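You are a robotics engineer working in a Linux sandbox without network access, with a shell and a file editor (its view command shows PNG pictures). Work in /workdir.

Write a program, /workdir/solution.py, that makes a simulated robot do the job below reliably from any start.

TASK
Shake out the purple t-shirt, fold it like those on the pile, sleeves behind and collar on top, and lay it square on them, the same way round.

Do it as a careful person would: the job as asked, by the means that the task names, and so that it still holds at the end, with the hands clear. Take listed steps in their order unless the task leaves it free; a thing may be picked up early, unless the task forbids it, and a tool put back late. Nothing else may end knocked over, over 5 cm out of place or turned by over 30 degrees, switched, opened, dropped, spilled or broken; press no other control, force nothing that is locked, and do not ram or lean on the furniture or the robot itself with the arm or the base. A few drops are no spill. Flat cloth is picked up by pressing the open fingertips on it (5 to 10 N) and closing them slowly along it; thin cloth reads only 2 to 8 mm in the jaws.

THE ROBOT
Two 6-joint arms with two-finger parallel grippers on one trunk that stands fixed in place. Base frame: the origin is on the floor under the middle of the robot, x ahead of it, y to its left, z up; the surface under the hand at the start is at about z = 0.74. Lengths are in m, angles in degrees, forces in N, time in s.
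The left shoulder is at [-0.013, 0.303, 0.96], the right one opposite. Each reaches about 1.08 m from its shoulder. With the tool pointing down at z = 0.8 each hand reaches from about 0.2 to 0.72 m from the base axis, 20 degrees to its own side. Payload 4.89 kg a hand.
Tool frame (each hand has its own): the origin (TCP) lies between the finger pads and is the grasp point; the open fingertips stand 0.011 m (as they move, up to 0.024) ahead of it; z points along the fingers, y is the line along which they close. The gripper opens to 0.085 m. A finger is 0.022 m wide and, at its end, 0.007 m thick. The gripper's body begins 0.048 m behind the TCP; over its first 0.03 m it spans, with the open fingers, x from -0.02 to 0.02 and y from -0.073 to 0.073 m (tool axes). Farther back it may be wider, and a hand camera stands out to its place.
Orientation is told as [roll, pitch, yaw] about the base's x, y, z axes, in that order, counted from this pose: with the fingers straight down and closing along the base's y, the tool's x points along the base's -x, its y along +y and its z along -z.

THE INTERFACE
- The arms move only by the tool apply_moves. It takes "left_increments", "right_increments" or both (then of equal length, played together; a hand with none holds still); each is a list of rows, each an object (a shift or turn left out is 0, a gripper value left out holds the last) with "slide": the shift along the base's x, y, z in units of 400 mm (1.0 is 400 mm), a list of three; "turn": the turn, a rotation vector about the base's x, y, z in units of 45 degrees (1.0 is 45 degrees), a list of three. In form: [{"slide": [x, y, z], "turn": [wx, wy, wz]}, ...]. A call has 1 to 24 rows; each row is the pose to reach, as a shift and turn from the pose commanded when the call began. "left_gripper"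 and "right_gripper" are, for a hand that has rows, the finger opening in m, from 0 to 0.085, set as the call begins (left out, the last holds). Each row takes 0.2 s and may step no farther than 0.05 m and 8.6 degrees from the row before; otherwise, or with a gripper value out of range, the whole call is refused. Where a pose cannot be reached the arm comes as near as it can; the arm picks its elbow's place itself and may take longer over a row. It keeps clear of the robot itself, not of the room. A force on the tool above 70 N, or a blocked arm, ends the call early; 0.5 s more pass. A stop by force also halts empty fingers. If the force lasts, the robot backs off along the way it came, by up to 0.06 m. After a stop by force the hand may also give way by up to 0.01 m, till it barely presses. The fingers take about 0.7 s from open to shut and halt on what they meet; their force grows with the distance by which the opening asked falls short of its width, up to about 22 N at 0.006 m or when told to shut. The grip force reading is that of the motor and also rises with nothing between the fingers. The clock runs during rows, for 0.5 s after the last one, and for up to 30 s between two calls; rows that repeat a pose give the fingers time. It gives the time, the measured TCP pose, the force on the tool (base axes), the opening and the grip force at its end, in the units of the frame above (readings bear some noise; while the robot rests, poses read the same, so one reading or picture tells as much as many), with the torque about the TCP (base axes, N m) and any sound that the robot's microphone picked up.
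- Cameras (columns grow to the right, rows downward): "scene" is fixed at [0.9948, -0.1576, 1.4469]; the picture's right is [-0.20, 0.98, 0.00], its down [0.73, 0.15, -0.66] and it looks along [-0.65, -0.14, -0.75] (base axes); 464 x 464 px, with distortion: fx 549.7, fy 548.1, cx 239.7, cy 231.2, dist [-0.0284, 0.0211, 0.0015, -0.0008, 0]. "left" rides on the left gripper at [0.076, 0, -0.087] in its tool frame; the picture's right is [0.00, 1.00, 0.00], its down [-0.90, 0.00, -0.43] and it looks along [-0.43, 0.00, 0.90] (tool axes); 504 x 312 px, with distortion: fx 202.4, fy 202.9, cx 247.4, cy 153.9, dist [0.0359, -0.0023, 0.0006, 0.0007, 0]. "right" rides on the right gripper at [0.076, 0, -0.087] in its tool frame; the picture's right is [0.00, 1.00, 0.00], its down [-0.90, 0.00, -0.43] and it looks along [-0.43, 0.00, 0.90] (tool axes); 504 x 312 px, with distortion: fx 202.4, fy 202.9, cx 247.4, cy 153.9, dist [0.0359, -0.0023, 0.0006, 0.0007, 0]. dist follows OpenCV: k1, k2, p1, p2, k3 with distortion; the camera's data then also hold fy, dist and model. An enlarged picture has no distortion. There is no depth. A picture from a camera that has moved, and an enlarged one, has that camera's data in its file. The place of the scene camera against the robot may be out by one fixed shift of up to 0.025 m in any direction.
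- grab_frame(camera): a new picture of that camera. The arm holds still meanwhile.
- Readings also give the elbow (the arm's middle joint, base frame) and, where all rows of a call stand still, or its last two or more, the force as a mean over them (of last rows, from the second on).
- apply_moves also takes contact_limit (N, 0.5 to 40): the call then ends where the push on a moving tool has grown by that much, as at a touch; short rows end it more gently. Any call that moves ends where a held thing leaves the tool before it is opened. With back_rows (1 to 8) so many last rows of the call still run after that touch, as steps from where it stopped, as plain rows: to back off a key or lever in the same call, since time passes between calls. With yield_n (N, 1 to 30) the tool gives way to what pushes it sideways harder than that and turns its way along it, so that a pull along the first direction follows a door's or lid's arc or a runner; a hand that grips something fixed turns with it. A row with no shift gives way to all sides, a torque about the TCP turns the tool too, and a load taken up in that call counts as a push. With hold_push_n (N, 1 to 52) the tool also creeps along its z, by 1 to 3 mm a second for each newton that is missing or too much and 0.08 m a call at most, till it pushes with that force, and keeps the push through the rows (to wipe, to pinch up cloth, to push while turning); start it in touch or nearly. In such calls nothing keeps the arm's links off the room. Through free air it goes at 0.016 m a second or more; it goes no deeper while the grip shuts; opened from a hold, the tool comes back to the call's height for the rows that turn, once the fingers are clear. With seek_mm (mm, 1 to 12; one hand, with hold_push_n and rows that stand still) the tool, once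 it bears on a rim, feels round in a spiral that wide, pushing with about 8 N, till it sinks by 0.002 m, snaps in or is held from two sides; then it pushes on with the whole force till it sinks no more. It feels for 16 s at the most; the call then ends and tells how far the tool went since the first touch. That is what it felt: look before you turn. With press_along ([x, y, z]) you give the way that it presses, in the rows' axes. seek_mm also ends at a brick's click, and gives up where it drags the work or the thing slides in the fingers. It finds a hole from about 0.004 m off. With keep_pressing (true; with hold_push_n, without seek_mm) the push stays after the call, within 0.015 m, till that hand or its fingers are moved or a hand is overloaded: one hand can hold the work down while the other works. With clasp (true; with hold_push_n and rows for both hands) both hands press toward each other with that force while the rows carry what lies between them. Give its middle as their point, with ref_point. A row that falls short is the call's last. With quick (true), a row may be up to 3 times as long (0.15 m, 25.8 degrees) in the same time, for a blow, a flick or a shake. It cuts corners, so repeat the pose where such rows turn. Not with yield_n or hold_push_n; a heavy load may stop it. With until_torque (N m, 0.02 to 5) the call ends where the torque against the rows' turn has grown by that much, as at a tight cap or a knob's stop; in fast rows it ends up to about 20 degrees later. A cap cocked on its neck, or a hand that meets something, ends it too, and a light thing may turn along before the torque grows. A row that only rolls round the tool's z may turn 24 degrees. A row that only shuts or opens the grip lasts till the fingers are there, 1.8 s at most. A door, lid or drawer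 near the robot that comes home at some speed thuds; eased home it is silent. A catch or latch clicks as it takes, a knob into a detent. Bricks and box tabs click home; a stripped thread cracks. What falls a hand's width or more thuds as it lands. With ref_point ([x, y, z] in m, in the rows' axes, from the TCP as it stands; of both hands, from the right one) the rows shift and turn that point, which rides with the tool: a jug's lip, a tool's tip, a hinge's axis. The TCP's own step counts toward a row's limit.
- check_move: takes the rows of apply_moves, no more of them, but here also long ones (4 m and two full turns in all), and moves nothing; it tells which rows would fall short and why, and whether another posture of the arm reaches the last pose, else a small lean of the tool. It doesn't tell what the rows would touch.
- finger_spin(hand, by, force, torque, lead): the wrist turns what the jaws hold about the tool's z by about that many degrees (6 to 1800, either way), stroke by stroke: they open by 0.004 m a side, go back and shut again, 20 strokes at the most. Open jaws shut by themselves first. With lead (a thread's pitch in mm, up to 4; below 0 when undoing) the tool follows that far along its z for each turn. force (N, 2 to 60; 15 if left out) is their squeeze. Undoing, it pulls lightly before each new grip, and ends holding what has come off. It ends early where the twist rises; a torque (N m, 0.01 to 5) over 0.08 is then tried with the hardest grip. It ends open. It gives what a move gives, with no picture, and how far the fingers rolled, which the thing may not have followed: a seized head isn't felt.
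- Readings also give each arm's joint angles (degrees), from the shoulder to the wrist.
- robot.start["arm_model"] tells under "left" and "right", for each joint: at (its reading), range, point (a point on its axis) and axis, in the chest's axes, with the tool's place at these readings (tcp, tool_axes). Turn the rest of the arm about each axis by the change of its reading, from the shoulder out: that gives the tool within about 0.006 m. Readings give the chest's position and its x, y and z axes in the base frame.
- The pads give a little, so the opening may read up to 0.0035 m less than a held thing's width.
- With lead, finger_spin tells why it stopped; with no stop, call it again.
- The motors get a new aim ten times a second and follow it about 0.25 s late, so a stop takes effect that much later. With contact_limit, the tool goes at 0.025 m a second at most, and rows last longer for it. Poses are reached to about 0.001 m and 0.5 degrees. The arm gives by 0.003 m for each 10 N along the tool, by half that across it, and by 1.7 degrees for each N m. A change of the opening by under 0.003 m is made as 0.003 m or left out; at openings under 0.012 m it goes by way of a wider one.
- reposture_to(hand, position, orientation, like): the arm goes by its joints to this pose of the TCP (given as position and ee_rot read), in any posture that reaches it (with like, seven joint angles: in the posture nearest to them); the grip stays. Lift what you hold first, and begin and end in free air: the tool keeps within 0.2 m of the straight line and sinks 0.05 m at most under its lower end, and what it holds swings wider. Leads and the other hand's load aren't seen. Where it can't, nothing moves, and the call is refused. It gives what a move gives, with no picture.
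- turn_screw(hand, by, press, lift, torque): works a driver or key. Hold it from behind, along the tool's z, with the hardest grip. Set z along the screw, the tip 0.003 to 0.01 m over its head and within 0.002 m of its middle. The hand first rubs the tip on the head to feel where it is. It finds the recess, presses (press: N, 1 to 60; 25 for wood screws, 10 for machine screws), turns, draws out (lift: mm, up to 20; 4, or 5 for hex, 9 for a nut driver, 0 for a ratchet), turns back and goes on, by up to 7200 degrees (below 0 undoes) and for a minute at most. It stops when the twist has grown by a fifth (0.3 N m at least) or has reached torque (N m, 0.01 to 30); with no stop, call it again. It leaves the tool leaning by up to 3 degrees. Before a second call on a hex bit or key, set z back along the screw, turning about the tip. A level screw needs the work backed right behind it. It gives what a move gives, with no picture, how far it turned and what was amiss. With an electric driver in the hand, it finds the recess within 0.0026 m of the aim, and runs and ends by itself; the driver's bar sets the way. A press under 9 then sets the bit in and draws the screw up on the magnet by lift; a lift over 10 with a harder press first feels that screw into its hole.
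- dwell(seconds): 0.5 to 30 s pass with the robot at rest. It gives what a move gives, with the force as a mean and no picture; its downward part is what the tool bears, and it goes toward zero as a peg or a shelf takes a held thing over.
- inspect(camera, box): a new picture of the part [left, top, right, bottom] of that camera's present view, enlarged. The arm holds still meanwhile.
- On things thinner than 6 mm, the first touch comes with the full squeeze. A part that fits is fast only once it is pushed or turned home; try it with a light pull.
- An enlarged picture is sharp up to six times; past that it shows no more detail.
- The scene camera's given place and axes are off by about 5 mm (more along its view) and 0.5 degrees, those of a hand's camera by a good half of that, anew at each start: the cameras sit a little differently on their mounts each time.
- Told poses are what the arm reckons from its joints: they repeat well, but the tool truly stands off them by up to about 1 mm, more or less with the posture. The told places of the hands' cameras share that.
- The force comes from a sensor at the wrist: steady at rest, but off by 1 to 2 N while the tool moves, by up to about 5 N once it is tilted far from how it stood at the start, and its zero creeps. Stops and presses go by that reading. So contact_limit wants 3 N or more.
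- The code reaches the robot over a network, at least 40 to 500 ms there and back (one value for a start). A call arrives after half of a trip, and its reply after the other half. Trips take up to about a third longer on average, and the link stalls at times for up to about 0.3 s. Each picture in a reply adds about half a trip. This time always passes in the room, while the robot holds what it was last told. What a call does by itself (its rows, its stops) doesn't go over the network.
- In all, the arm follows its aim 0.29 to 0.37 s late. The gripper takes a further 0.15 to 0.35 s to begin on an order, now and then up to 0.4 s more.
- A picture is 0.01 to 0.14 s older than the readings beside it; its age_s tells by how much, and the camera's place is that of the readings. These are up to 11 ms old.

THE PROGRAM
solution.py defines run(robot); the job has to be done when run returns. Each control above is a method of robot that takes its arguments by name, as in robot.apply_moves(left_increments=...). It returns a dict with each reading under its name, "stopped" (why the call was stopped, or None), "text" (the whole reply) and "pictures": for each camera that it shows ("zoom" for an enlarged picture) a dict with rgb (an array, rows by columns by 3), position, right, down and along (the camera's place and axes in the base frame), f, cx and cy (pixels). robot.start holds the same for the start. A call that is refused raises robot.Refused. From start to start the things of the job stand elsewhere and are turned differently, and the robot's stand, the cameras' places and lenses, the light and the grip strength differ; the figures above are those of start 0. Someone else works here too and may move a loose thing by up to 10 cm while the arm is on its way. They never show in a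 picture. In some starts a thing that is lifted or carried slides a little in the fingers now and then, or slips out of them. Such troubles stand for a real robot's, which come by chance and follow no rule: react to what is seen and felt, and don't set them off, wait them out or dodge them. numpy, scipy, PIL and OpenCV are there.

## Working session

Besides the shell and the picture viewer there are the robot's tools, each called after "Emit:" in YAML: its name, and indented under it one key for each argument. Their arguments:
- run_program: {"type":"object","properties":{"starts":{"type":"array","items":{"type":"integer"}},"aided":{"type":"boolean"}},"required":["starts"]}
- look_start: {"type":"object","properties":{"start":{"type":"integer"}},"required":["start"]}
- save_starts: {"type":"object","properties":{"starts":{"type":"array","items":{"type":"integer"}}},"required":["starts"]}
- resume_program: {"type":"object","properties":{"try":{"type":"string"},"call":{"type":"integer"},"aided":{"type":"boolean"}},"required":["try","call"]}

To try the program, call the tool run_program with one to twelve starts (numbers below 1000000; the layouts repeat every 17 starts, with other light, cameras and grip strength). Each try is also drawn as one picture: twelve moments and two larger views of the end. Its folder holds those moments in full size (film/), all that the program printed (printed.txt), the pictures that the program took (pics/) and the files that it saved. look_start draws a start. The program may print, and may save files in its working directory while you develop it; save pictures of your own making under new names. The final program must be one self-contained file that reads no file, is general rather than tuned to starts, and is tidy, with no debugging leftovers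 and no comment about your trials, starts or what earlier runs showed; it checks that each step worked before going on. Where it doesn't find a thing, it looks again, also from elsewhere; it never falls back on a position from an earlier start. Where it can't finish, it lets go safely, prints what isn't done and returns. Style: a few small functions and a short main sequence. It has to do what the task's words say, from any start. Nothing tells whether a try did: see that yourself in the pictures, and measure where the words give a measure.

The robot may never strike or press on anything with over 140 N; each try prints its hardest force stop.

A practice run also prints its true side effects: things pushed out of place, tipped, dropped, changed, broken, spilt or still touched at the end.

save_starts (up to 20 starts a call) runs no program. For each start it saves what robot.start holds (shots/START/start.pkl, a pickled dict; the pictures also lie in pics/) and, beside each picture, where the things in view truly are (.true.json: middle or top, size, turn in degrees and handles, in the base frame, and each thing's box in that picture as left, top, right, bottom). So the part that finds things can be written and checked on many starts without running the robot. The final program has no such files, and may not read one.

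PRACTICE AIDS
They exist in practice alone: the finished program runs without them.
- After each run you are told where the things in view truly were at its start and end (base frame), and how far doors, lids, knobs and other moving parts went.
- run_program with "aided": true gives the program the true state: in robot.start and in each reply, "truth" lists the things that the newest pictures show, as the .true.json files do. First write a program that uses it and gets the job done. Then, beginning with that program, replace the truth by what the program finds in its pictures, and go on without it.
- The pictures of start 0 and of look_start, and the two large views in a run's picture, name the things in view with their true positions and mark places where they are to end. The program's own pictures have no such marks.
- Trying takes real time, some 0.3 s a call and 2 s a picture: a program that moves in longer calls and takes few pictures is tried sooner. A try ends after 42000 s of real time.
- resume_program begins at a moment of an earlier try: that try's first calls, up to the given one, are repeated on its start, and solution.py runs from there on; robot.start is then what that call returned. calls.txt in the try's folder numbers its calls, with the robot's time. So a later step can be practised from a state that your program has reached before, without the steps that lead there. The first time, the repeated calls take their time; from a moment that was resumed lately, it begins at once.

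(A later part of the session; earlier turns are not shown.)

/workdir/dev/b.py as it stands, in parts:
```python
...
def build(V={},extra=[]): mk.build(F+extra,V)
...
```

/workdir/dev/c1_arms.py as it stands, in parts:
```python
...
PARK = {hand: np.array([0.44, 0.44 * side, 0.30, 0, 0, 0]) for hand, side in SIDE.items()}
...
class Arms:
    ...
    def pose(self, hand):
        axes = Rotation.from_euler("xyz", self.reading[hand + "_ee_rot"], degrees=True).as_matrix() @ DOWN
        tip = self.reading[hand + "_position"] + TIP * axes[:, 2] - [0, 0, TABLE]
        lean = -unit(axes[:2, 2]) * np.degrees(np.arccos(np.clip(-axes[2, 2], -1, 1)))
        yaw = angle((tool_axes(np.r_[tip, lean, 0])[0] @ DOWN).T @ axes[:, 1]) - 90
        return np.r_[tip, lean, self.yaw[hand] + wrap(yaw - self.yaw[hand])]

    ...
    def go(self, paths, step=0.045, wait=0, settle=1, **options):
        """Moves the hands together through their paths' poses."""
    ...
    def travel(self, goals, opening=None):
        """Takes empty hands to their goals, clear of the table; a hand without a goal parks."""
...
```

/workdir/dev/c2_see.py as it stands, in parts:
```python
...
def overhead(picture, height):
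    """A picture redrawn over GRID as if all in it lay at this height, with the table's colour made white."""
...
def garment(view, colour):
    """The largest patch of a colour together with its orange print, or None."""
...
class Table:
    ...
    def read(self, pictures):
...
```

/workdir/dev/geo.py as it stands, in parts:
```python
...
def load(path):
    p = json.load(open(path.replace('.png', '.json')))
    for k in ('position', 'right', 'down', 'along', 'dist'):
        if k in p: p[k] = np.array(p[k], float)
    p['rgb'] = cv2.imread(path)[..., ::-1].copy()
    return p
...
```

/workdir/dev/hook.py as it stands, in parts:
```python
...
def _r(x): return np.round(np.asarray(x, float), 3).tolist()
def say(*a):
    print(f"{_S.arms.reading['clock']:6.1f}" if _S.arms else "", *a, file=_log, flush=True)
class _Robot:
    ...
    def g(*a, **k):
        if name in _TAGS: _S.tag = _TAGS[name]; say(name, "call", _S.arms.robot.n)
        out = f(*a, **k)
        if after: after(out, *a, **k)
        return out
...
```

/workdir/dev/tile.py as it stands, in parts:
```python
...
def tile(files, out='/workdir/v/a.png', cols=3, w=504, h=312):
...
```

View /workdir/v/a.png

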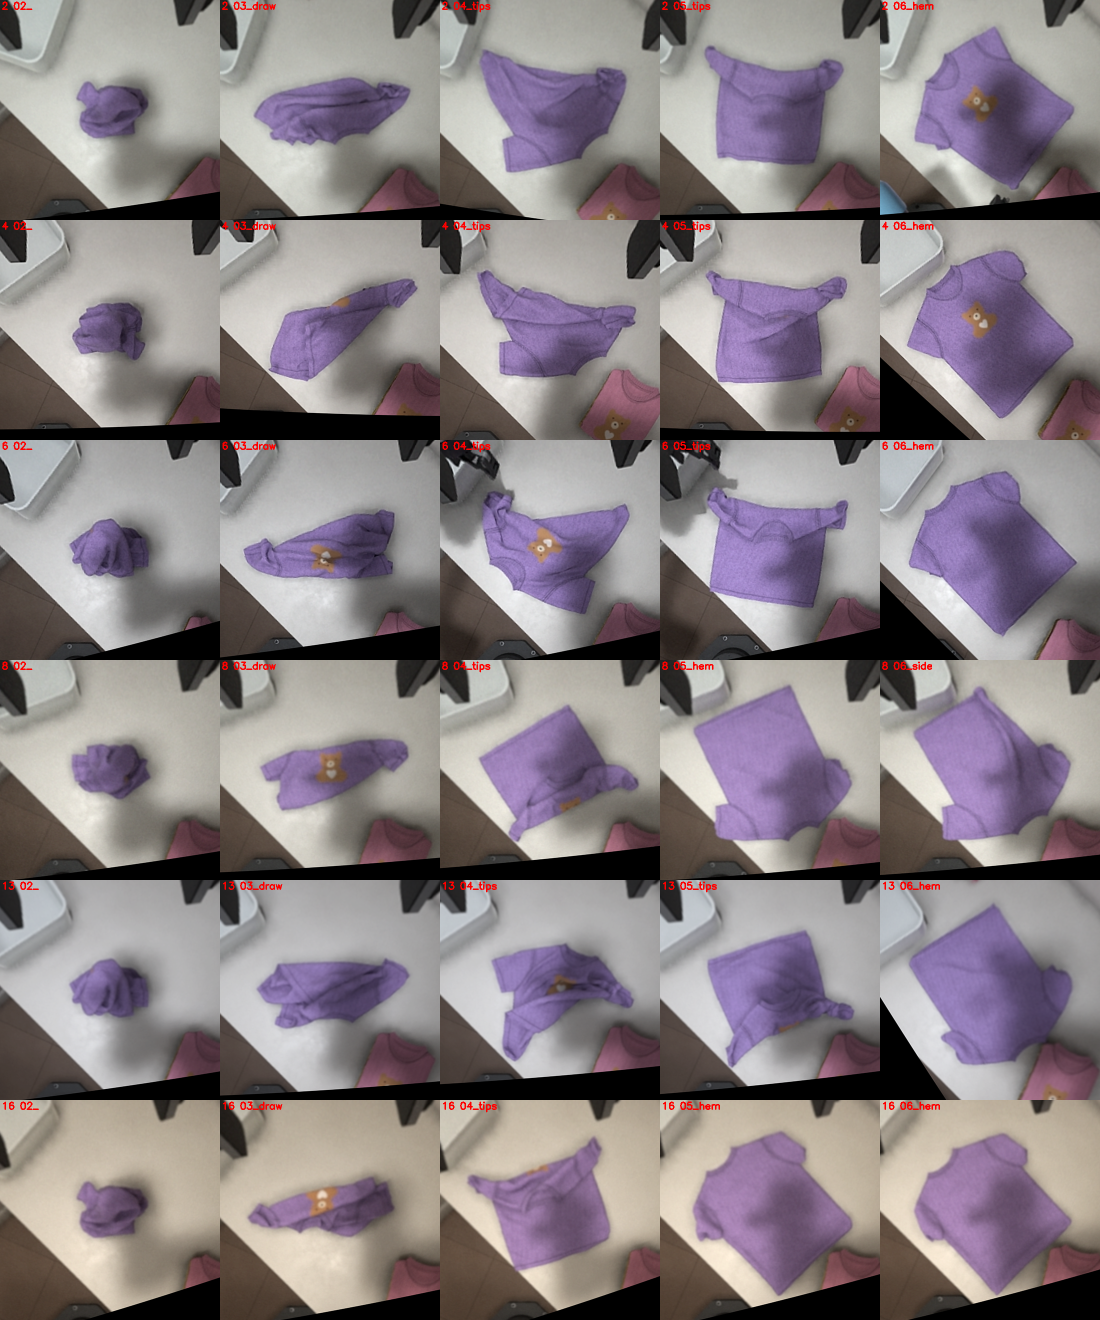

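View /workdir/v/b.png

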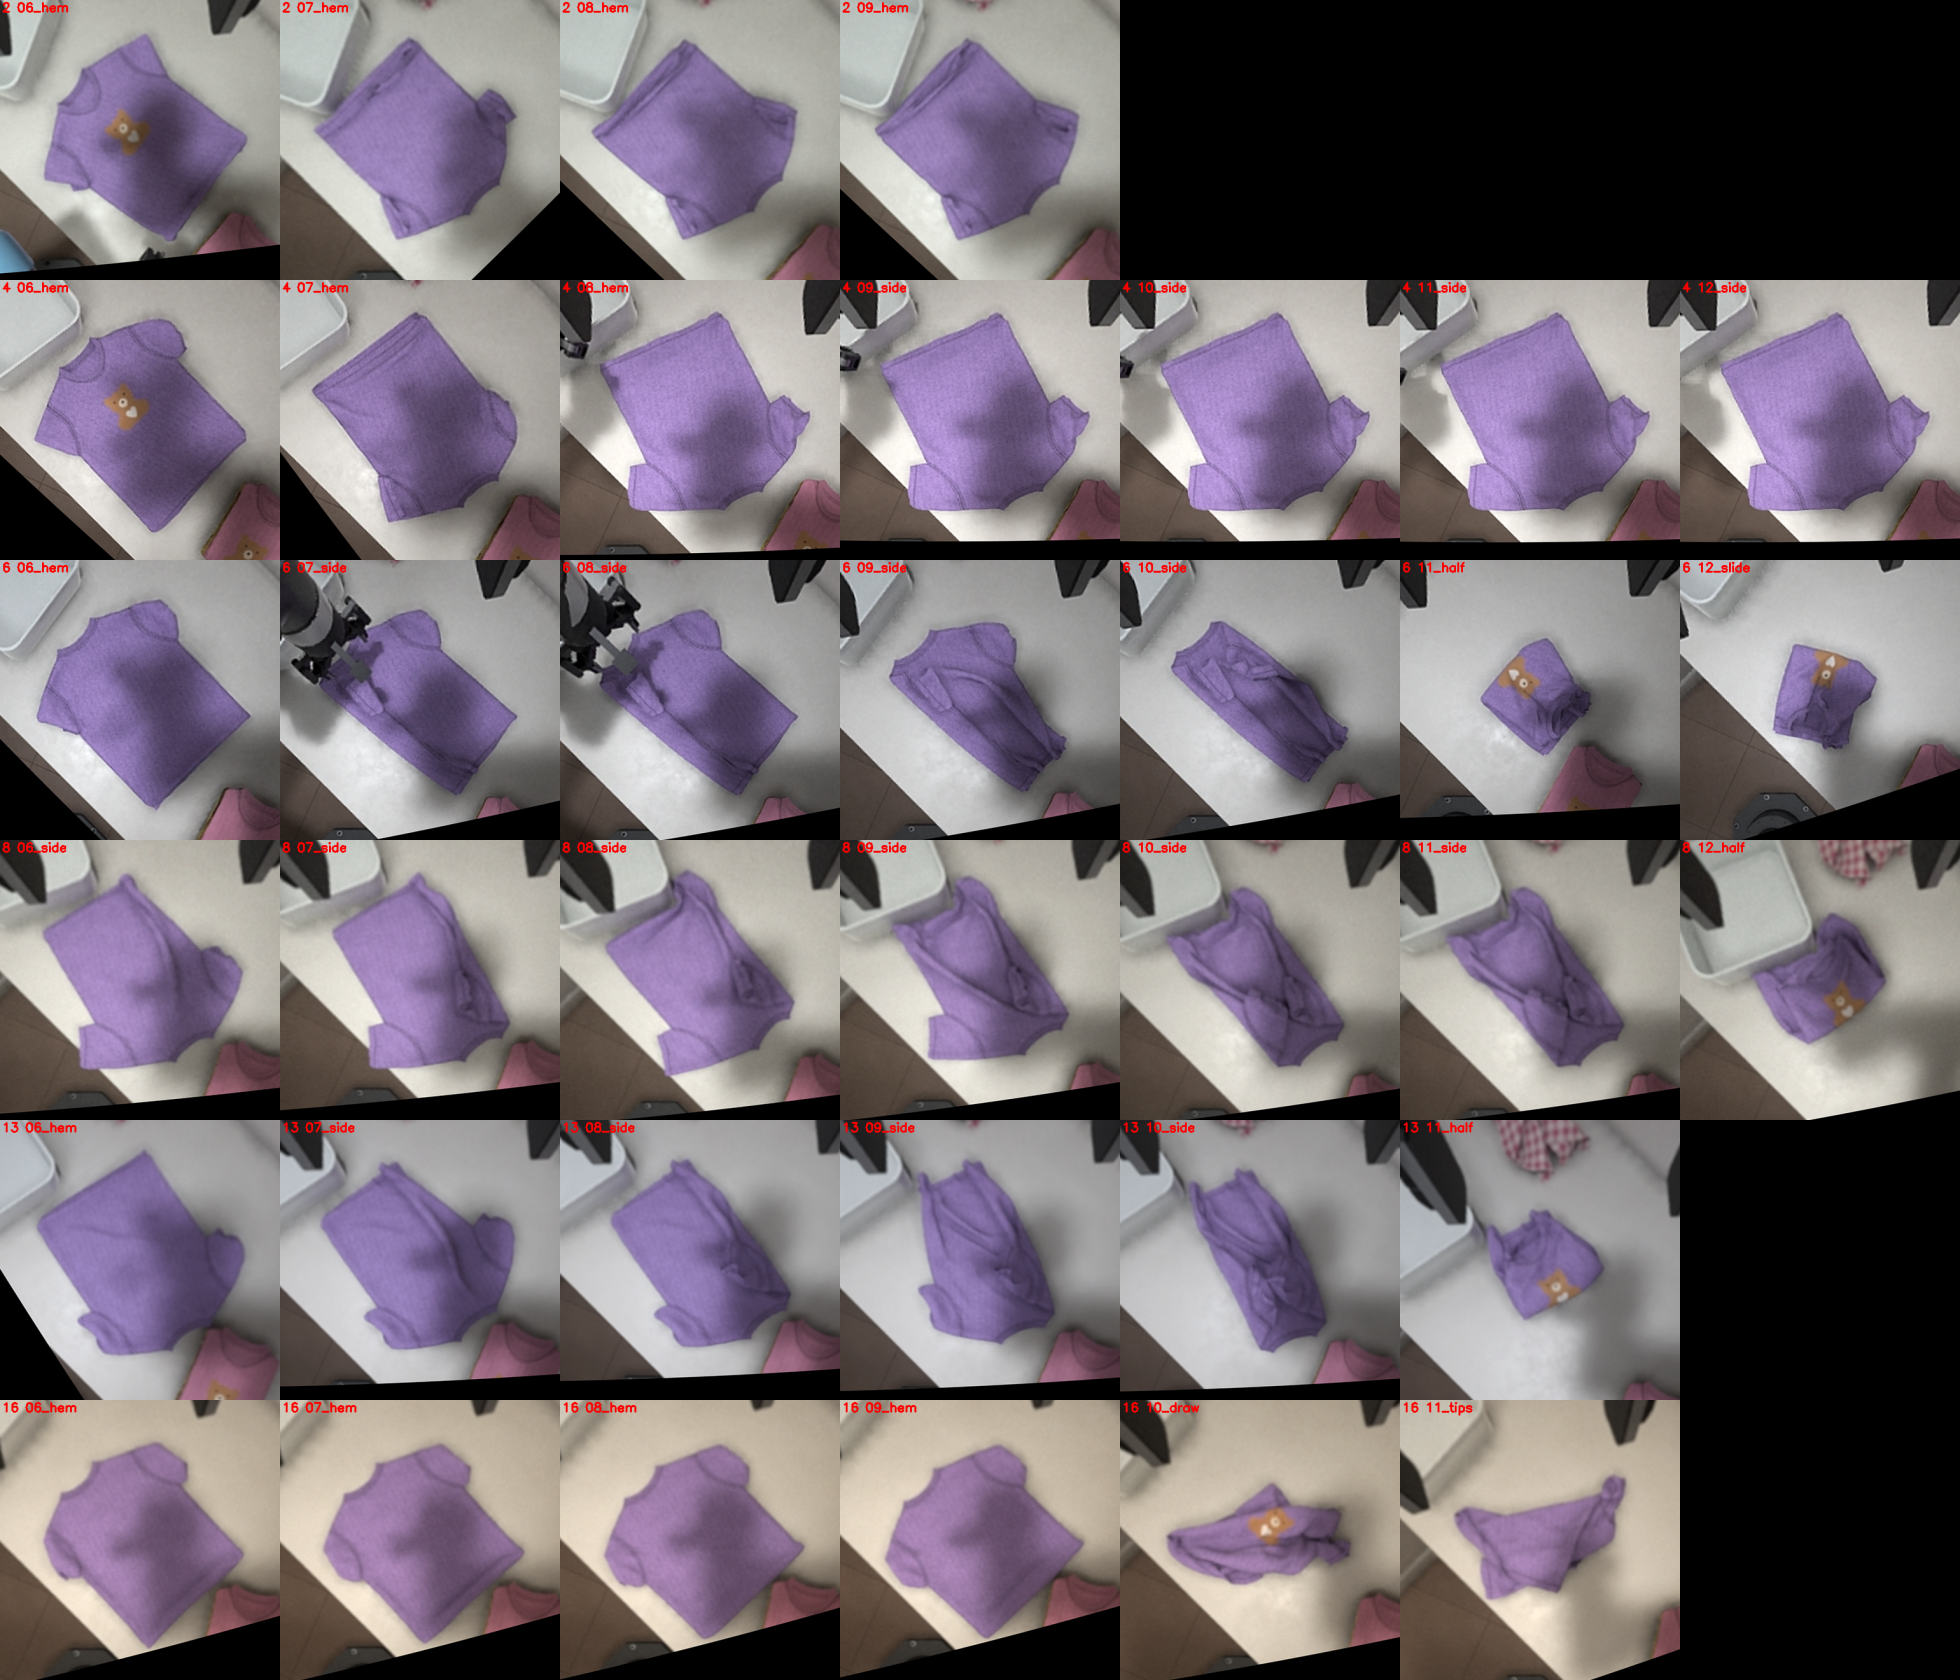

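```bash
cd /workdir; f(){ sed "s/{'centre.*//" runs/014_start$1/log.txt | cut -c1-215; }; echo == 1; f 1 | sed -n 7,14p; echo == 16; f 16 | tail -9; echo == 16b;  f 16 | grep "flat\| hem (" | sed -n 3,14p; echo == 3; f 3 | grep "flat" ; echo == 2; f 2 | grep "flat"; echo == 6; f 6 | sed -n '/fold_in call/,$p' | grep -v "flap\|frame"
```

```text
== 1
  25.4   flat None [0.134, 0.154] [0.239, 0.163]
  25.4 draw_out call 15
  25.4   plan [[0.607, 0.25]] (12, [([0.576, 0.228], 260)]) cpu 4.0
  25.4       right closing -63 from [0.607, 0.25, 0.0, 0.0, 0.0, 26.544] to [0.576, 0.228, 0.014, 0.0, 0.0, 26.544] leans [0, 0, 0, 0, 0, 0, 0, 0, 0, 0, 0]
  38.1   pinch True ('right', 0.0015, [0.009, -0.018, 0.011], [0.0, 0.0, 0.8])
  50.5   release ('right', 0.0015, [-0.001, 0.0, 0.001])
  72.2   see purple 3 call 36 [0.335, 0.033] area 0.0056 emblem 0 whole True 
  72.2   hem None 1
== 16
 312.5   hem ([0.813, -0.171], 191) 0.01
 312.5   flat None [0.047, 0.115] [0.405, 0.238]
 312.5 lay_by_tips call 116
 312.5   plan [[0.634, -0.204], [0.868, -0.354]] (7, [([0.816, -0.14], 194)]) cpu 1.2
 312.5       left closing 30 from [0.634, -0.204, 0.0, 0.0, 0.0, -59.85] to [0.785, -0.019, 0.014, 0.0, 0.0, -100.222] leans [0, 0, 0, 0, 0, 0, 0, 0, 0, 0, 0]
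 312.5       right closing 131 from [0.868, -0.354, 0.0, 0.0, 0.0, 40.787] to [0.847, -0.261, 0.014, 0.0, 0.0, 0.415] leans [0, 0, 0, 0, 0, 0, 0, 0, 0, 0, 0]
 321.6   pinch True ('left', 0.0032, [0.018, 0.01, 0.005], [-1.5, -0.3, 9.0]) ('right', 0.0043, [-0.012, 0.014, 0.005], [1.2, -1.8, 6.5])
 327.6    STOP 124 stopped in row 4 (left hand): the force on the tool passed its limit at 167 N (the readings are from after the stop); the commanded pose is now the me
 336.4 end
== 16b
  68.0   hem ([0.556, -0.263], 20) 0.0041
  68.0   flat None [0.025, 0.077] [0.403, 0.324]
 106.3   hem ([0.552, -0.42], 43) 0.0033
 106.3   flat None [0.005, 0.026] [0.411, 0.416]
 139.7   hem ([0.542, -0.409], 43) 0.0027
 139.7   flat None [0.005, 0.038] [0.392, 0.402]
 172.2   hem ([0.543, -0.409], 43) 0.0019
 172.2   flat None [0.005, 0.051] [0.394, 0.387]
 205.3   hem ([0.539, -0.415], 44) 0.0018
 205.3   flat None [0.006, 0.061] [0.403, 0.377]
 239.8   hem ([0.537, -0.412], 44) 0.0019
 239.8   flat None [0.007, 0.067] [0.397, 0.373]
== 3
  55.6   flat None [0.031, 0.124] [0.454, 0.21]
  84.8   flat None [0.021, 0.064] [0.371, 0.411]
 115.8   flat None [0.026, 0.076] [0.436, 0.337]
 158.5   flat None [0.004, 0.029] [0.412, 0.41]
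 201.6   flat None [0.005, 0.043] [0.403, 0.393]
 243.5   flat None [0.006, 0.051] [0.397, 0.388]
 286.6   flat None [0.008, 0.069] [0.403, 0.375]
== 2
  45.9   flat None [0.049, 0.089] [0.466, 0.185]
  86.5   flat None [0.021, 0.05] [0.378, 0.41]
 123.0   flat None [0.026, 0.071] [0.412, 0.33]
 166.6   flat None [0.006, 0.029] [0.409, 0.41]
 210.9   flat None [0.006, 0.04] [0.407, 0.397]
 256.5   flat None [0.005, 0.039] [0.397, 0.4]
 302.4   flat None [0.005, 0.038] [0.402, 0.396]
== 6
 162.7 fold_in call 72
 162.7   plan [[0.461, -0.328], [0.661, -0.068]] (100, []) cpu 1.3
 162.7       right closing -45 from [0.461, -0.328, 0.0, 0.0, 0.0, 44.968] to [0.514, -0.403, 0.016, 25.437, -33.955, 44.968] leans [0, 6, 13, 25, 31, 36, 42]
 162.7       left closing -45 from [0.661, -0.068, 0.0, 0.0, 0.0, 44.968] to [0.769, -0.176, 0.026, -4.24, 4.245, 44.968] leans [0, 6, 6, 6, 0, 0, 6]
 171.6   pinch True ('right', 0.0028, [0.015, -0.014, 0.003], [-0.8, 0.2, 12.1]) ('left', 0.0036, [0.015, -0.014, 0.004], [-1.3, 2.0, 10.9])
 174.3   release ('right', 0.0028, [-0.001, 0.0, -0.003]) ('left', 0.0036, [-0.001, -0.0, -0.005])
 186.3    TRAVEL FAILED {'right': ([0.649, -0.3, 0.48, 4.899, 1.0, 11.543], [0.649, -0.299, 0.481, 4.802, 0.977, 11.5])}
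 186.3   see purple 7 call 85 [0.721, -0.338] area 0.1027 emblem 0 whole True 
 186.3 fold_in call 85
 186.3   plan [[0.683, -0.547], [0.905, -0.351]] None cpu 0.4
 195.0    TRAVEL FAILED {'right': ([0.646, -0.317, 0.48, 4.924, 0.866, 9.974], [0.646, -0.318, 0.48, 4.926, 0.86, 9.9])}
 195.0   see purple 8 call 92 [0.722, -0.337] area 0.1032 emblem 0 whole True 
 195.0 fold_in call 92
 195.0   plan [[0.685, -0.545]] (8, []) cpu 0.3
 195.0       right closing 140 from [0.685, -0.545, 0.0, 0.0, 0.0, 49.695] to [0.598, -0.5, 0.016, -35.216, 14.135, 49.695] leans [0, 6, 13, 19, 25, 32, 38]
 205.8   pinch True ('right', 0.0036, [-0.014, 0.013, 0.004], [0.7, -0.3, 8.7])
 208.4   release ('right', 0.0036, [-0.002, 0.0, -0.004])
 213.7   see purple 9 call 101 [0.71, -0.318] area 0.0873 emblem 0 whole True 
 213.7 fold_in call 101
 213.7   plan [[0.865, -0.371]] (7, []) cpu 0.4
 213.7       right closing 138 from [0.865, -0.371, 0.0, 0.0, 0.0, 47.625] to [0.772, -0.286, 0.026, -31.028, 28.307, 47.625] leans [0, 6, 12, 24, 30, 36, 42]
 221.0   pinch True ('right', 0.0044, [-0.013, 0.013, 0.004], [1.6, -1.9, 8.7])
 223.3   release ('right', 0.0044, [-0.003, 0.0, -0.005])
 228.4   see purple 10 call 109 [0.688, -0.314] area 0.074 emblem 0 whole True 
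 228.4 fold_in_half call 109
 228.4   plan [[0.77, -0.122], [0.863, -0.216]] (78, []) cpu 1.1
 228.4       left closing -131 from [0.77, -0.122, 0.0, 0.0, 0.0, -41.237] to [0.521, -0.406, 0.042, -37.823, -6.739, -41.237] leans [0, 6, 13, 19, 27, 35, 38]
 228.4       right closing -131 from [0.863, -0.216, 0.0, 13.536, -11.865, 138.763] to [0.626, -0.486, 0.042, -3.398, -12.979, 138.763] leans [18, 17, 22, 25, 25, 22, 13]
 238.9   pinch True ('left', 0.0072, [-0.012, -0.016, 0.004], [1.3, -0.4, 10.5]) ('right', 0.0032, [-0.013, -0.015, 0.007], [-0.1, 0.5, 10.8])
 242.5   release ('left', 0.0056, [-0.001, 0.001, -0.008]) ('right', 0.0028, [-0.001, -0.0, -0.006])
 258.8   see purple 11 call 122 [0.604, -0.412] area 0.0345 emblem 0 whole True 
 258.8   rect [0.61, -0.411] 45.0 [0.203, 0.203] extent [[-0.11, -0.107], [0.104, 0.11]]
 258.8 slide call 122
 272.4   see purple 12 call 129 [0.6, -0.255] area 0.035 emblem 0 whole True 
 272.4   rect [0.603, -0.258] 71.0 [0.207, 0.2] extent [[-0.111, -0.107], [0.11, 0.102]]
 275.1   see pink 12 call 131 [0.372, -0.52] area 0.0369 emblem 54 whole True 
 275.1   rect [0.371, -0.52] -31.0 [0.178, 0.209] extent [[-0.091, -0.108], [0.093, 0.113]]
 275.1 lay_on_pile call 131
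 275.1   plan [[0.665, -0.358], [0.71, -0.226]] (362, []) cpu 1.8
 275.1       right closing 161 from [0.665, -0.358, 0.0, 0.0, 0.0, 71.0] to [0.271, -0.542, 0.075, -9.767, -28.366, -31.0] leans [0, 0, 0, 0, 6, 13, 25, 30]
 275.1       left closing 161 from [0.71, -0.226, 0.0, 1.953, 5.673, -109.0] to [0.39, -0.614, 0.075, -5.112, 58.872, -211.0] leans [6, 6, 8, 13, 18, 31, 46, 59]
 284.9   pinch True ('right', 0.0048, [-0.017, 0.006, 0.008], [2.6, -1.1, 10.9]) ('left', 0.006, [-0.016, 0.006, 0.008], [3.0, -0.8, 11.8])
 292.6   release ('right', 0.004, [-0.002, 0.0, -0.005]) ('left', 0.0056, [-0.002, 0.001, -0.008])
 301.3   see purple 13 call 141 [0.377, -0.528] area 0.0415 emblem 29 whole True 
 303.8 end
```

```bash
cd /workdir; cat > dev/x1.py <<'EOF'
def run(robot):
    arms = Arms(robot)
    def show(t): say(t, _r(arms.pose("right")), arms.reading["right_joint angles"], arms.reading["stopped"], [l for l in arms.reading["text"].split("\n") if not l.startswith(("left_", "right_", "clock", "chest"))])
    arms.travel({"right": np.array([0.93, -0.3, 0.2, 0, 0, -48])}); show("a")
    arms.go({"right": [[0.98, -0.3, 0.2, 0, 0, -48], [0.98, -0.3, 0.24, 0, 0, -48]]}); show("b")
    p = arms.pose("right"); g = np.array([0.648, -0.371, 0.48, 5, 0.4, 4.8]); up = p + [0, 0, .05, 0, 0, 0]
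    arms.go({"right": [up, g, g]}, step=0.11, settle=2, quick=True); show("c")
    arms.go({"right": [g]}, step=0.11, settle=2, quick=True); show("d")
    arms.go({"right": [g]}); show("e")
    arms.travel({"right": np.array([0.6, 0.24, 0.2, 0, 0, 5])}); show("f")
    arms.go({"right": [[0.63, 0.31, 0.2, 0, 0, 5], [0.63, 0.31, 0.24, 0, 0, 5]]}); show("g")
    p = arms.pose("right"); up = p + [0, 0, .05, 0, 0, 0]
    arms.go({"right": [up, PARK["right"]]}, step=0.11, settle=2, quick=True); show("h")
    arms.go({"right": [PARK["right"]]}, step=0.11, settle=2, quick=True); show("i")
    arms.go({"right": [PARK["right"]]}); show("j")
EOF
python3 - <<'EOF'
import sys; sys.path.insert(0,'/workdir/dev'); import mk
mk.build(['c1_arms.py','c2_see.py','c3_spread.py','c4_fold.py','x1.py','hook.py'],{})
EOF
```

```text
[]
```

Emit:
run_program:
  starts: [2]

```text
start 2: the program ran to its end; ended at 21 s after 11 calls; force stops 0; side effects: none; picture: runs/015_start2/film.png
truly, at the start (base frame, m): purple t-shirt middle [0.678, -0.335, 0.775], its own corners (two of the hem, then the upper outer ends) [[0.642, -0.361, 0.741], [0.663, -0.312, 0.742], [0.752, -0.247, 0.741], [0.69, -0.404, 0.741]], the middle of its top edge [0.699, -0.315, 0.796], 19% lying open; folded pink t-shirt middle [0.417, -0.608, 0.771], turned -134.0 degrees; folded yellow t-shirt middle [0.417, -0.613, 0.75], turned -135.0 degrees
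truly, at the end (base frame, m): purple t-shirt middle [0.678, -0.335, 0.775], its own corners (two of the hem, then the upper outer ends) [[0.642, -0.361, 0.741], [0.663, -0.312, 0.742], [0.752, -0.247, 0.741], [0.69, -0.404, 0.741]], the middle of its top edge [0.699, -0.315, 0.796], 19% lying open; folded pink t-shirt middle [0.417, -0.608, 0.771], turned -134.0 degrees; folded yellow t-shirt middle [0.417, -0.613, 0.75], turned -135.0 degrees
```

```bash
cd /workdir; cat runs/015_start2/log.txt | cut -c1-600
```

```text
 {'order': [['hem'], ['sleeve'], ['hem'], ['sleeve']], 'inset': 0.012, 'reach': 0.05, 'top': 0.7, 'lean': 45, 'bite': 0.04, 'brush': 0.04, 'twist_force': 8, 'twist_from': 20, 'one_hand': 0, 'cap': 330}
   5.4 a [0.93, -0.3, 0.2, -0.067, 0.074, -48.0] [-0.9, 63.3, 0.0, 18.9, 82.3, 90.0, 47.1] None ["right joints allow a turn about the tool's z of: [120.0, -220.0]"]
   6.5 b [0.942, -0.3, 0.199, -0.141, 0.007, -48.0] [-0.9, 70.7, 0.0, 3.9, 74.8, 90.0, 47.1] None ['right hand out of reach, approached as far as the arm can: row 1 (row 1: joint 3 at its end (1 is at the shoulder); short by 0.013 m and 0.0 degrees)', "right joints allow a turn about the tool's z of: [120.0, -220.0]"]
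   7.5 c [0.94, -0.3, 0.209, -0.349, 0.089, -47.999] [-0.9, 71.3, 0.0, 1.4, 73.0, 90.0, 47.1] None ['right hand out of reach, approached as far as the arm can: row 1 (row 1: joint 3 at its end (1 is at the shoulder); short by 0.041 m and 0.0 degrees)', "right joints allow a turn about the tool's z of: [120.0, -220.0]"]
  10.0 d [0.647, -0.371, 0.48, 5.108, 0.11, 4.587] [-8.0, 17.5, 0.0, 53.5, 66.0, 90.8, -12.5] None ["right joints allow a turn about the tool's z of: [180.0, -160.0]"]
  11.2 e [0.649, -0.371, 0.48, 5.071, 0.553, 5.104] [-7.8, 17.7, 0.0, 53.3, 66.1, 91.2, -12.8] None ["right joints allow a turn about the tool's z of: [180.0, -160.0]"]
  14.3 f [0.6, 0.239, 0.201, 0.1, 0.009, 4.9] [41.6, 55.4, 0.0, 34.0, 89.3, 89.9, 36.7] None ["right joints allow a turn about the tool's z of: [130.0, -210.0]"]
  15.7 g [0.615, 0.276, 0.2, -0.191, -0.117, 4.9] [42.8, 72.1, 0.0, 1.1, 73.4, 90.0, 37.9] None ['right hand out of reach, approached as far as the arm can: row 2 (row 2: joint 3 at its end (1 is at the shoulder); short by 0.037 m and 0.0 degrees)', "right joints allow a turn about the tool's z of: [130.0, -210.0]"]
  16.7 h [0.615, 0.276, 0.209, -0.356, -0.532, 4.902] [42.7, 70.6, 0.0, 2.8, 74.0, 89.8, 37.8] None ['right hand out of reach, approached as far as the arm can: row 1 (row 1: joint 3 at its end (1 is at the shoulder); short by 0.041 m and 0.0 degrees)', "right joints allow a turn about the tool's z of: [130.0, -210.0]"]
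  20.2 i [0.439, -0.44, 0.3, -0.102, 0.299, 0.3] [-23.5, -18.2, 0.0, 116.9, 98.9, 90.2, -23.8] None ["right joints allow a turn about the tool's z of: [190.0, -150.0]"]
  21.4 j [0.44, -0.44, 0.301, -0.001, -0.2, -0.2] [-23.8, -18.0, 0.0, 116.6, 98.5, 89.8, -23.6] None ["right joints allow a turn about the tool's z of: [190.0, -150.0]"]
  21.4 end
```

```bash
cd /workdir; ls -l --time-style=full-iso runs/014_start*/log.txt | awk '{print $7,$9}'; ls runs/014_start16/film; tail -12 runs/014_start16/calls.txt; cat runs/014_start16/printed.txt | head; python3 - <<'EOF'
import sys,glob; sys.path.insert(0,'/workdir/dev'); from tile import *
fs=sorted(glob.glob('/workdir/runs/014_start16/film/*'))[-3:]+sorted(glob.glob('/workdir/runs/014_start7/film/*'))[3:9]
tile(fs,cols=3,w=500,h=420)
EOF
for s in 1 5 7 10 3 0 2 4 6 8 13 16; do echo == $s; sed "s/{'centre.*//" runs/014_start$s/log.txt | grep -A9 "lay_by_hem" | grep "plan\|closing\| hem (\|flat\|pinch" | head -6| cut -c8-200; done
```

```text
06:26:18.445410631 runs/014_start0/log.txt
05:35:39.925556120 runs/014_start1/log.txt
05:54:35.998247045 runs/014_start10/log.txt
06:03:05.601616268 runs/014_start13/log.txt
06:21:00.077153147 runs/014_start16/log.txt
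06:15:46.195286536 runs/014_start2/log.txt
06:13:27.378415500 runs/014_start3/log.txt
06:02:09.366040413 runs/014_start4/log.txt
05:51:16.077590335 runs/014_start5/log.txt
06:10:03.649748313 runs/014_start6/log.txt
06:16:23.477645430 runs/014_start7/log.txt
06:06:50.228621392 runs/014_start8/log.txt
00_0s.png
01_22s.png
02_47s.png
03_66s.png
04_99s.png
05_125s.png
06_140s.png
07_167s.png
08_203s.png
09_240s.png
10_288s.png
11_336s.png
114 310.3 s apply_moves
115 312.5 s apply_moves
116 312.6 s grab_frame
117 317.7 s apply_moves
118 318.8 s apply_moves
119 320.2 s apply_moves
120 321.6 s apply_moves
121 325.3 s apply_moves
122 327.6 s apply_moves
123 331.3 s apply_moves
124 333.7 s apply_moves
125 336.4 s apply_moves
Not done: cap
== 1
== 5
  plan [[0.53, 0.279], [0.489, 0.004]] (259, [([0.432, 0.068], -1)]) cpu 12.1
      left closing -7 from [0.53, 0.279, 0.0, 0.0, 0.0, -97.263] to [0.436, 0.216, 0.014, 0.0, 0.0, -90.184] leans [0, 0, 6, 12, 30, 42, 30, 12, 6, 0, 0]
      right closing -7 from [0.489, 0.004, 0.0, 0.0, 0.0, 82.737] to [0.428, -0.08, 0.014, 0.0, 0.0, 89.816] leans [0, 0, 6, 13, 35, 46, 35, 13, 6, 0, 0]
  pinch True ('left', 0.0024, [0.02, -0.002, 0.004], [-1.9, 0.0, 4.7]) ('right', 0.0032, [0.02, -0.002, 0.004], [-2.4, -0.5, 4.1])
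  hem ([0.409, 0.069], -3) 0.0011
  flat ([0.397, 0.066], -1) [0.003, 0.016] [0.402, 0.427]
== 7
  plan [[0.536, 0.302], [0.508, -0.008]] (446, [([0.48, 0.148], 0)]) cpu 13.1
      left closing -2 from [0.536, 0.302, 0.0, 0.0, 0.0, -91.636] to [0.481, 0.296, 0.014, 0.0, 0.0, -87.082] leans [0, 0, 6, 12, 36, 48, 36, 12, 6, 0, 0]
      right closing -2 from [0.508, -0.008, 0.0, 0.0, 0.0, 88.364] to [0.479, 0.0, 0.014, 0.0, 0.0, 92.918] leans [0, 0, 8, 22, 51, 65, 51, 19, 6, 0, 0]
  pinch True ('left', 0.0064, [0.021, -0.001, 0.005], [0.6, 0.7, 7.5]) ('right', 0.0028, [0.021, -0.0, 0.003], [-1.0, 0.1, 3.6])
  hem ([0.61, -0.018], 94) 0.0022
  flat None [0.019, 0.08] [0.404, 0.346]
== 10
== 3
  plan [[0.59, 0.296], [0.536, 0.03]] (556, [([0.496, 0.116], -1)]) cpu 12.9
      left closing -11 from [0.59, 0.296, 0.0, 0.0, 0.0, -100.829] to [0.498, 0.264, 0.014, 0.0, 0.0, -90.316] leans [0, 0, 6, 18, 42, 54, 42, 18, 6, 0, 0]
      right closing -11 from [0.536, 0.03, 0.0, 0.0, 0.0, 79.171] to [0.494, -0.032, 0.014, 0.0, 0.0, 89.684] leans [0, 0, 8, 25, 52, 64, 51, 17, 8, 0, 0]
  pinch True ('left', 0.0032, [0.02, -0.003, 0.003], [-2.2, 0.2, 7.0]) ('right', 0.0039, [0.02, -0.003, 0.003], [-2.0, 0.2, 6.1])
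  hem ([0.485, 0.125], 0) 0.0015
  flat None [0.004, 0.029] [0.412, 0.41]
== 0
== 2
  plan [[0.573, -0.265], [0.559, -0.525]] (411, [([0.592, -0.524], 54)]) cpu 9.8
      left closing -5 from [0.573, -0.265, 0.0, 0.0, 0.0, -94.662] to [0.472, -0.438, 0.014, 0.975, 11.96, -37.221] leans [0, 0, 6, 13, 19, 31, 19, 8, 6, 6, 12]
      right closing -5 from [0.559, -0.525, 0.0, 0.0, 0.0, -94.662] to [0.712, -0.61, 0.014, 0.0, 0.0, -37.221] leans [0, 0, 6, 18, 42, 54, 42, 18, 6, 0, 0]
  pinch True ('left', 0.004, [0.021, -0.002, 0.004], [-0.5, -1.7, 7.7]) ('right', 0.0047, [0.022, -0.001, 0.003], [-0.5, -0.4, 9.4])
  hem ([0.593, -0.557], 53) 0.0031
  flat None [0.006, 0.029] [0.409, 0.41]
== 4
  plan [[0.529, -0.279], [0.547, -0.559]] (504, [([0.576, -0.54], 45)]) cpu 4.6
      left closing 4 from [0.529, -0.279, 0.0, 0.0, 0.0, -85.6] to [0.471, -0.436, 0.014, -0.921, 11.965, -44.188] leans [0, 0, 8, 25, 34, 42, 34, 17, 8, 6, 12]
      right closing 4 from [0.547, -0.559, 0.0, 0.0, 0.0, -85.6] to [0.681, -0.644, 0.014, 0.0, 0.0, -44.188] leans [0, 0, 6, 18, 48, 60, 48, 18, 6, 0, 0]
  pinch True ('left', 0.0032, [0.021, 0.002, 0.004], [-0.9, -0.2, 5.0]) ('right', 0.0029, [0.02, 0.002, 0.005], [-1.3, 0.2, 1.4])
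  hem ([0.552, -0.556], 47) 0.0015
  flat ([0.546, -0.559], 45) [0.002, 0.01] [0.42, 0.435]
== 6
  plan [[0.528, -0.128], [0.482, -0.406]] (404, [([0.576, -0.428], 45)]) cpu 12.3
      left closing -9 from [0.528, -0.128, 0.0, 0.0, 0.0, -99.099] to [0.472, -0.323, 0.014, 0.0, 0.0, -45.065] leans [0, 0, 6, 12, 24, 36, 24, 12, 6, 0, 0]
      right closing -9 from [0.482, -0.406, 0.0, 0.0, 0.0, 80.901] to [0.68, -0.533, 0.014, 0.0, 0.0, 134.935] leans [0, 0, 6, 19, 51, 63, 51, 19, 6, 0, 0]
  pinch True ('left', 0.0032, [0.019, -0.003, 0.003], [-0.6, 0.8, 5.0]) ('right', 0.0028, [0.019, -0.003, 0.003], [-1.3, 0.2, 4.7])
  hem ([0.55, -0.436], 44) 0.0007
  flat ([0.541, -0.447], 45) [0.002, 0.015] [0.404, 0.427]
== 8
  plan [[0.858, -0.396], [0.718, -0.156]] (322, [([0.848, -0.284], 204)]) cpu 5.4
      right closing -149 from [0.858, -0.396, 0.0, 0.0, 0.0, -58.867] to [0.908, -0.419, 0.014, 0.0, 0.0, -64.998] leans [0, 0, 0, 0, 0, 0, 0, 0, 0, 0, 0]
      left closing -149 from [0.718, -0.156, 0.0, 0.0, 0.0, -58.867] to [0.788, -0.149, 0.014, -15.408, -9.306, -64.998] leans [0, 0, 6, 12, 19, 31, 19, 6, 0, 6, 18]
  pinch True ('right', 0.0044, [-0.017, -0.01, 0.004], [-1.1, 0.8, 8.5]) ('left', 0.0039, [-0.016, -0.01, 0.004], [-0.4, 0.7, 7.6])
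  hem ([0.863, -0.272], 204) 0.0023
  flat ([0.878, -0.262], 207) [0.005, 0.022] [0.427, 0.419]
== 13
  plan [[0.861, -0.454], [0.78, -0.191]] (492, [([0.88, -0.3], 215)]) cpu 6.0
      right closing -163 from [0.861, -0.454, 0.0, 0.0, 0.0, -72.545] to [0.962, -0.419, 0.014, 0.0, 0.0, -54.437] leans [0, 0, 0, 0, 0, 8, 0, 0, 0, 0, 0]
      left closing -143 from [0.78, -0.191, 0.0, -7.298, 9.526, -52.545] to [0.798, -0.181, 0.014, -21.587, -1.421, -34.437] leans [12, 12, 18, 31, 43, 59, 42, 22, 6, 8, 22]
  pinch True ('right', 0.0032, [-0.019, -0.006, 0.003], [0.3, 0.6, 5.8]) ('left', 0.0044, [-0.014, -0.011, 0.005], [0.9, 1.0, 8.5])
  hem ([0.898, -0.276], 212) 0.0025
  flat ([0.908, -0.266], 214) [0.004, 0.016] [0.417, 0.426]
== 16
  plan [[0.529, -0.121], [0.615, -0.373]] (365, [([0.56, -0.396], 44)]) cpu 12.0
      left closing 20 from [0.529, -0.121, 0.0, 0.0, 0.0, -70.125] to [0.457, -0.29, 0.014, 0.0, 0.0, -44.805] leans [0, 0, 0, 8, 22, 30, 22, 8, 0, 0, 0]
      right closing 20 from [0.615, -0.373, 0.0, 0.0, 0.0, -70.125] to [0.663, -0.502, 0.014, 0.0, 0.0, -44.805] leans [0, 0, 6, 18, 48, 60, 48, 18, 6, 0, 0]
  pinch True ('left', 0.0036, [0.02, 0.006, 0.003], [0.5, -1.1, 7.1]) ('right', 0.0043, [0.019, 0.007, 0.003], [-2.1, -1.1, 8.4])
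  hem ([0.552, -0.42], 43) 0.0033
  flat None [0.005, 0.026] [0.411, 0.416]
```

View /workdir/v/a.png

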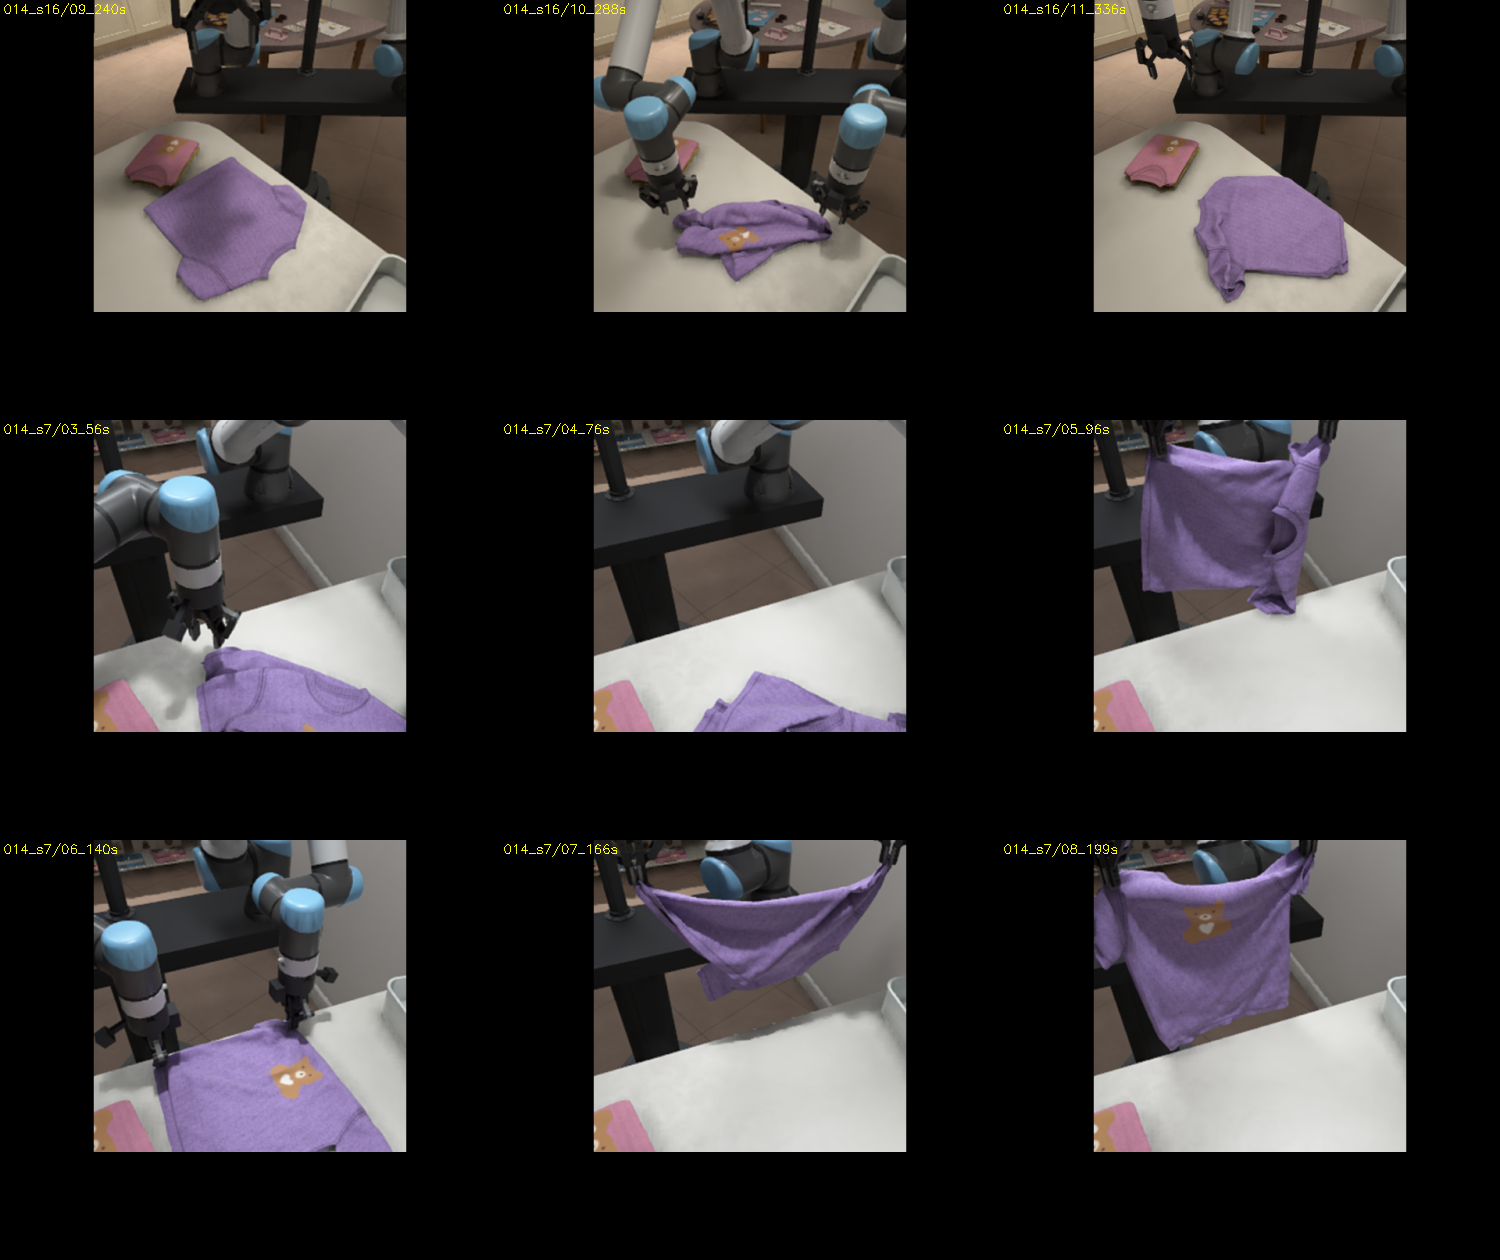

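```bash
cd /workdir; python3 - <<'EOF'
import sys,glob; sys.path.insert(0,'/workdir/dev'); from tile import *
def c(f,m=90):
    im=cv2.imread('/workdir/runs/014_start'+f); im=im[m:-m,m:-m]; return np.clip(im*(200/max(60,np.percentile(im,90))),0,255).astype(np.uint8)
tile([c('6/v11_half.png'),c('6/v12_slide.png'),c('6/v13_placed.png'),c('8/v12_half.png'),c('8/v13_slide.png'),c('8/v14_placed.png'),c('5/v06_hem.png',30),c('5/v07_side.png',30),c('5/v08_side.png',30),c('6/v09_side.png',30),c('6/v10_side.png',30),c('7/v11_side.png',30)],cols=3,w=480,h=480)
exec(''.join(open('/workdir/dev/'+f).read() for f in ('c1_arms.py','c2_see.py')))
import geo
fs=sorted(glob.glob('/workdir/runs/014_start6/pics/*.png'))[-6:]
for f in fs:
    p=geo.load(f); v=overhead(p,.014); g=garment(v,v.purple&v.seen); print(f[-14:],p['position'].round(2),v.orange.sum(),g and (len(g.emblem),g.whole,g.area))
EOF
sed "s/{'centre.*//" runs/014_start8/log.txt | sed -n '/fold_in_half/,$p' | cut -c1-200
```

```text
/127_right.png [ 0.58 -0.33  1.34] 0 (0, np.True_, np.float64(0.085572))
/136_right.png [ 0.58 -0.33  1.34] 0 (0, np.True_, np.float64(0.07256))
/151_right.png [ 0.51 -0.39  1.34] 990 (0, np.True_, np.float64(0.034496))
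/159_right.png [ 0.51 -0.27  1.34] 596 (0, np.True_, np.float64(0.034991999999999995))
/161_right.png [ 0.26 -0.48  1.22] 1866 (0, np.False_, np.float64(0.0169))
/173_right.png [ 0.26 -0.48  1.34] 901 (146, np.True_, np.float64(0.043368))
 194.3 fold_in_half call 89
 194.3   plan [[0.631, -0.493], [0.56, -0.381]] (134, []) cpu 0.5
 194.3       right closing 38 from [0.631, -0.493, 0.0, 3.674, -4.743, 127.762] to [0.907, -0.279, 0.042, 4.743, 3.674, 127.762] leans [6, 6, 12, 18, 18, 18, 6]
 194.3       left closing 38 from [0.56, -0.381, 0.0, -11.023, 14.23, -52.238] to [0.817, -0.182, 0.042, -20.51, 6.882, -52.238] leans [18, 17, 22, 25, 25, 22, 22]
 203.0   pinch True ('right', 0.0029, [0.016, 0.012, 0.006], [-2.3, -0.7, 9.5]) ('left', 0.0029, [0.016, 0.011, 0.007], [-1.1, -1.8, 9.0])
 207.0   release ('right', 0.0029, [-0.001, 0.001, -0.004]) ('left', 0.0029, [0.0, 0.001, -0.007])
 214.9   see purple 12 call 98 [0.825, -0.248] area 0.0461 emblem 0 whole True 
 214.9   rect [0.824, -0.251] 40.0 [0.27, 0.202] extent [[-0.142, -0.109], [0.141, 0.115]]
 214.9 slide call 98
 228.6   see purple 13 call 105 [0.775, -0.269] area 0.0608 emblem 0 whole True 
 228.6   rect [0.771, -0.273] 28.0 [0.288, 0.223] extent [[-0.152, -0.122], [0.148, 0.118]]
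 231.3   see pink 13 call 107 [0.405, -0.58] area 0.0359 emblem 49 whole True 
 231.3   rect [0.405, -0.58] -22.0 [0.173, 0.208] extent [[-0.089, -0.106], [0.089, 0.11]]
 231.3 lay_on_pile call 107
 231.3   plan [[0.756, -0.429], [0.901, -0.353]] None cpu 0.9
 231.3   plan [[0.733, -0.411], [0.901, -0.353]] None cpu 0.5
 231.3   plan [[0.719, -0.385], [0.901, -0.353]] (599, []) cpu 0.5
 231.3       left closing 28 from [0.719, -0.385, 0.0, -16.901, 31.786, -62.0] to [0.304, -0.619, 0.075, -1.344, 53.649, -112.0] leans [36, 42, 18, 6, 6, 12, 35, 54]
 231.3       right closing 118 from [0.901, -0.353, 0.0, 0.0, 0.0, 28.0] to [0.434, -0.711, 0.075, 25.816, 40.909, -22.0] leans [0, 6, 13, 17, 13, 13, 38, 48]
 242.5   pinch True ('left', 0.0036, [0.018, 0.008, 0.012], [-0.7, -1.5, 13.5]) ('right', 0.0039, [-0.008, 0.019, 0.003], [-1.6, 0.4, 13.1])
 249.7   release ('left', 0.0031, [-0.0, 0.001, -0.01]) ('right', 0.0039, [-0.001, -0.001, -0.008])
 258.2   see purple 14 call 117 [0.416, -0.581] area 0.0495 emblem 0 whole True 
 260.6 end
```

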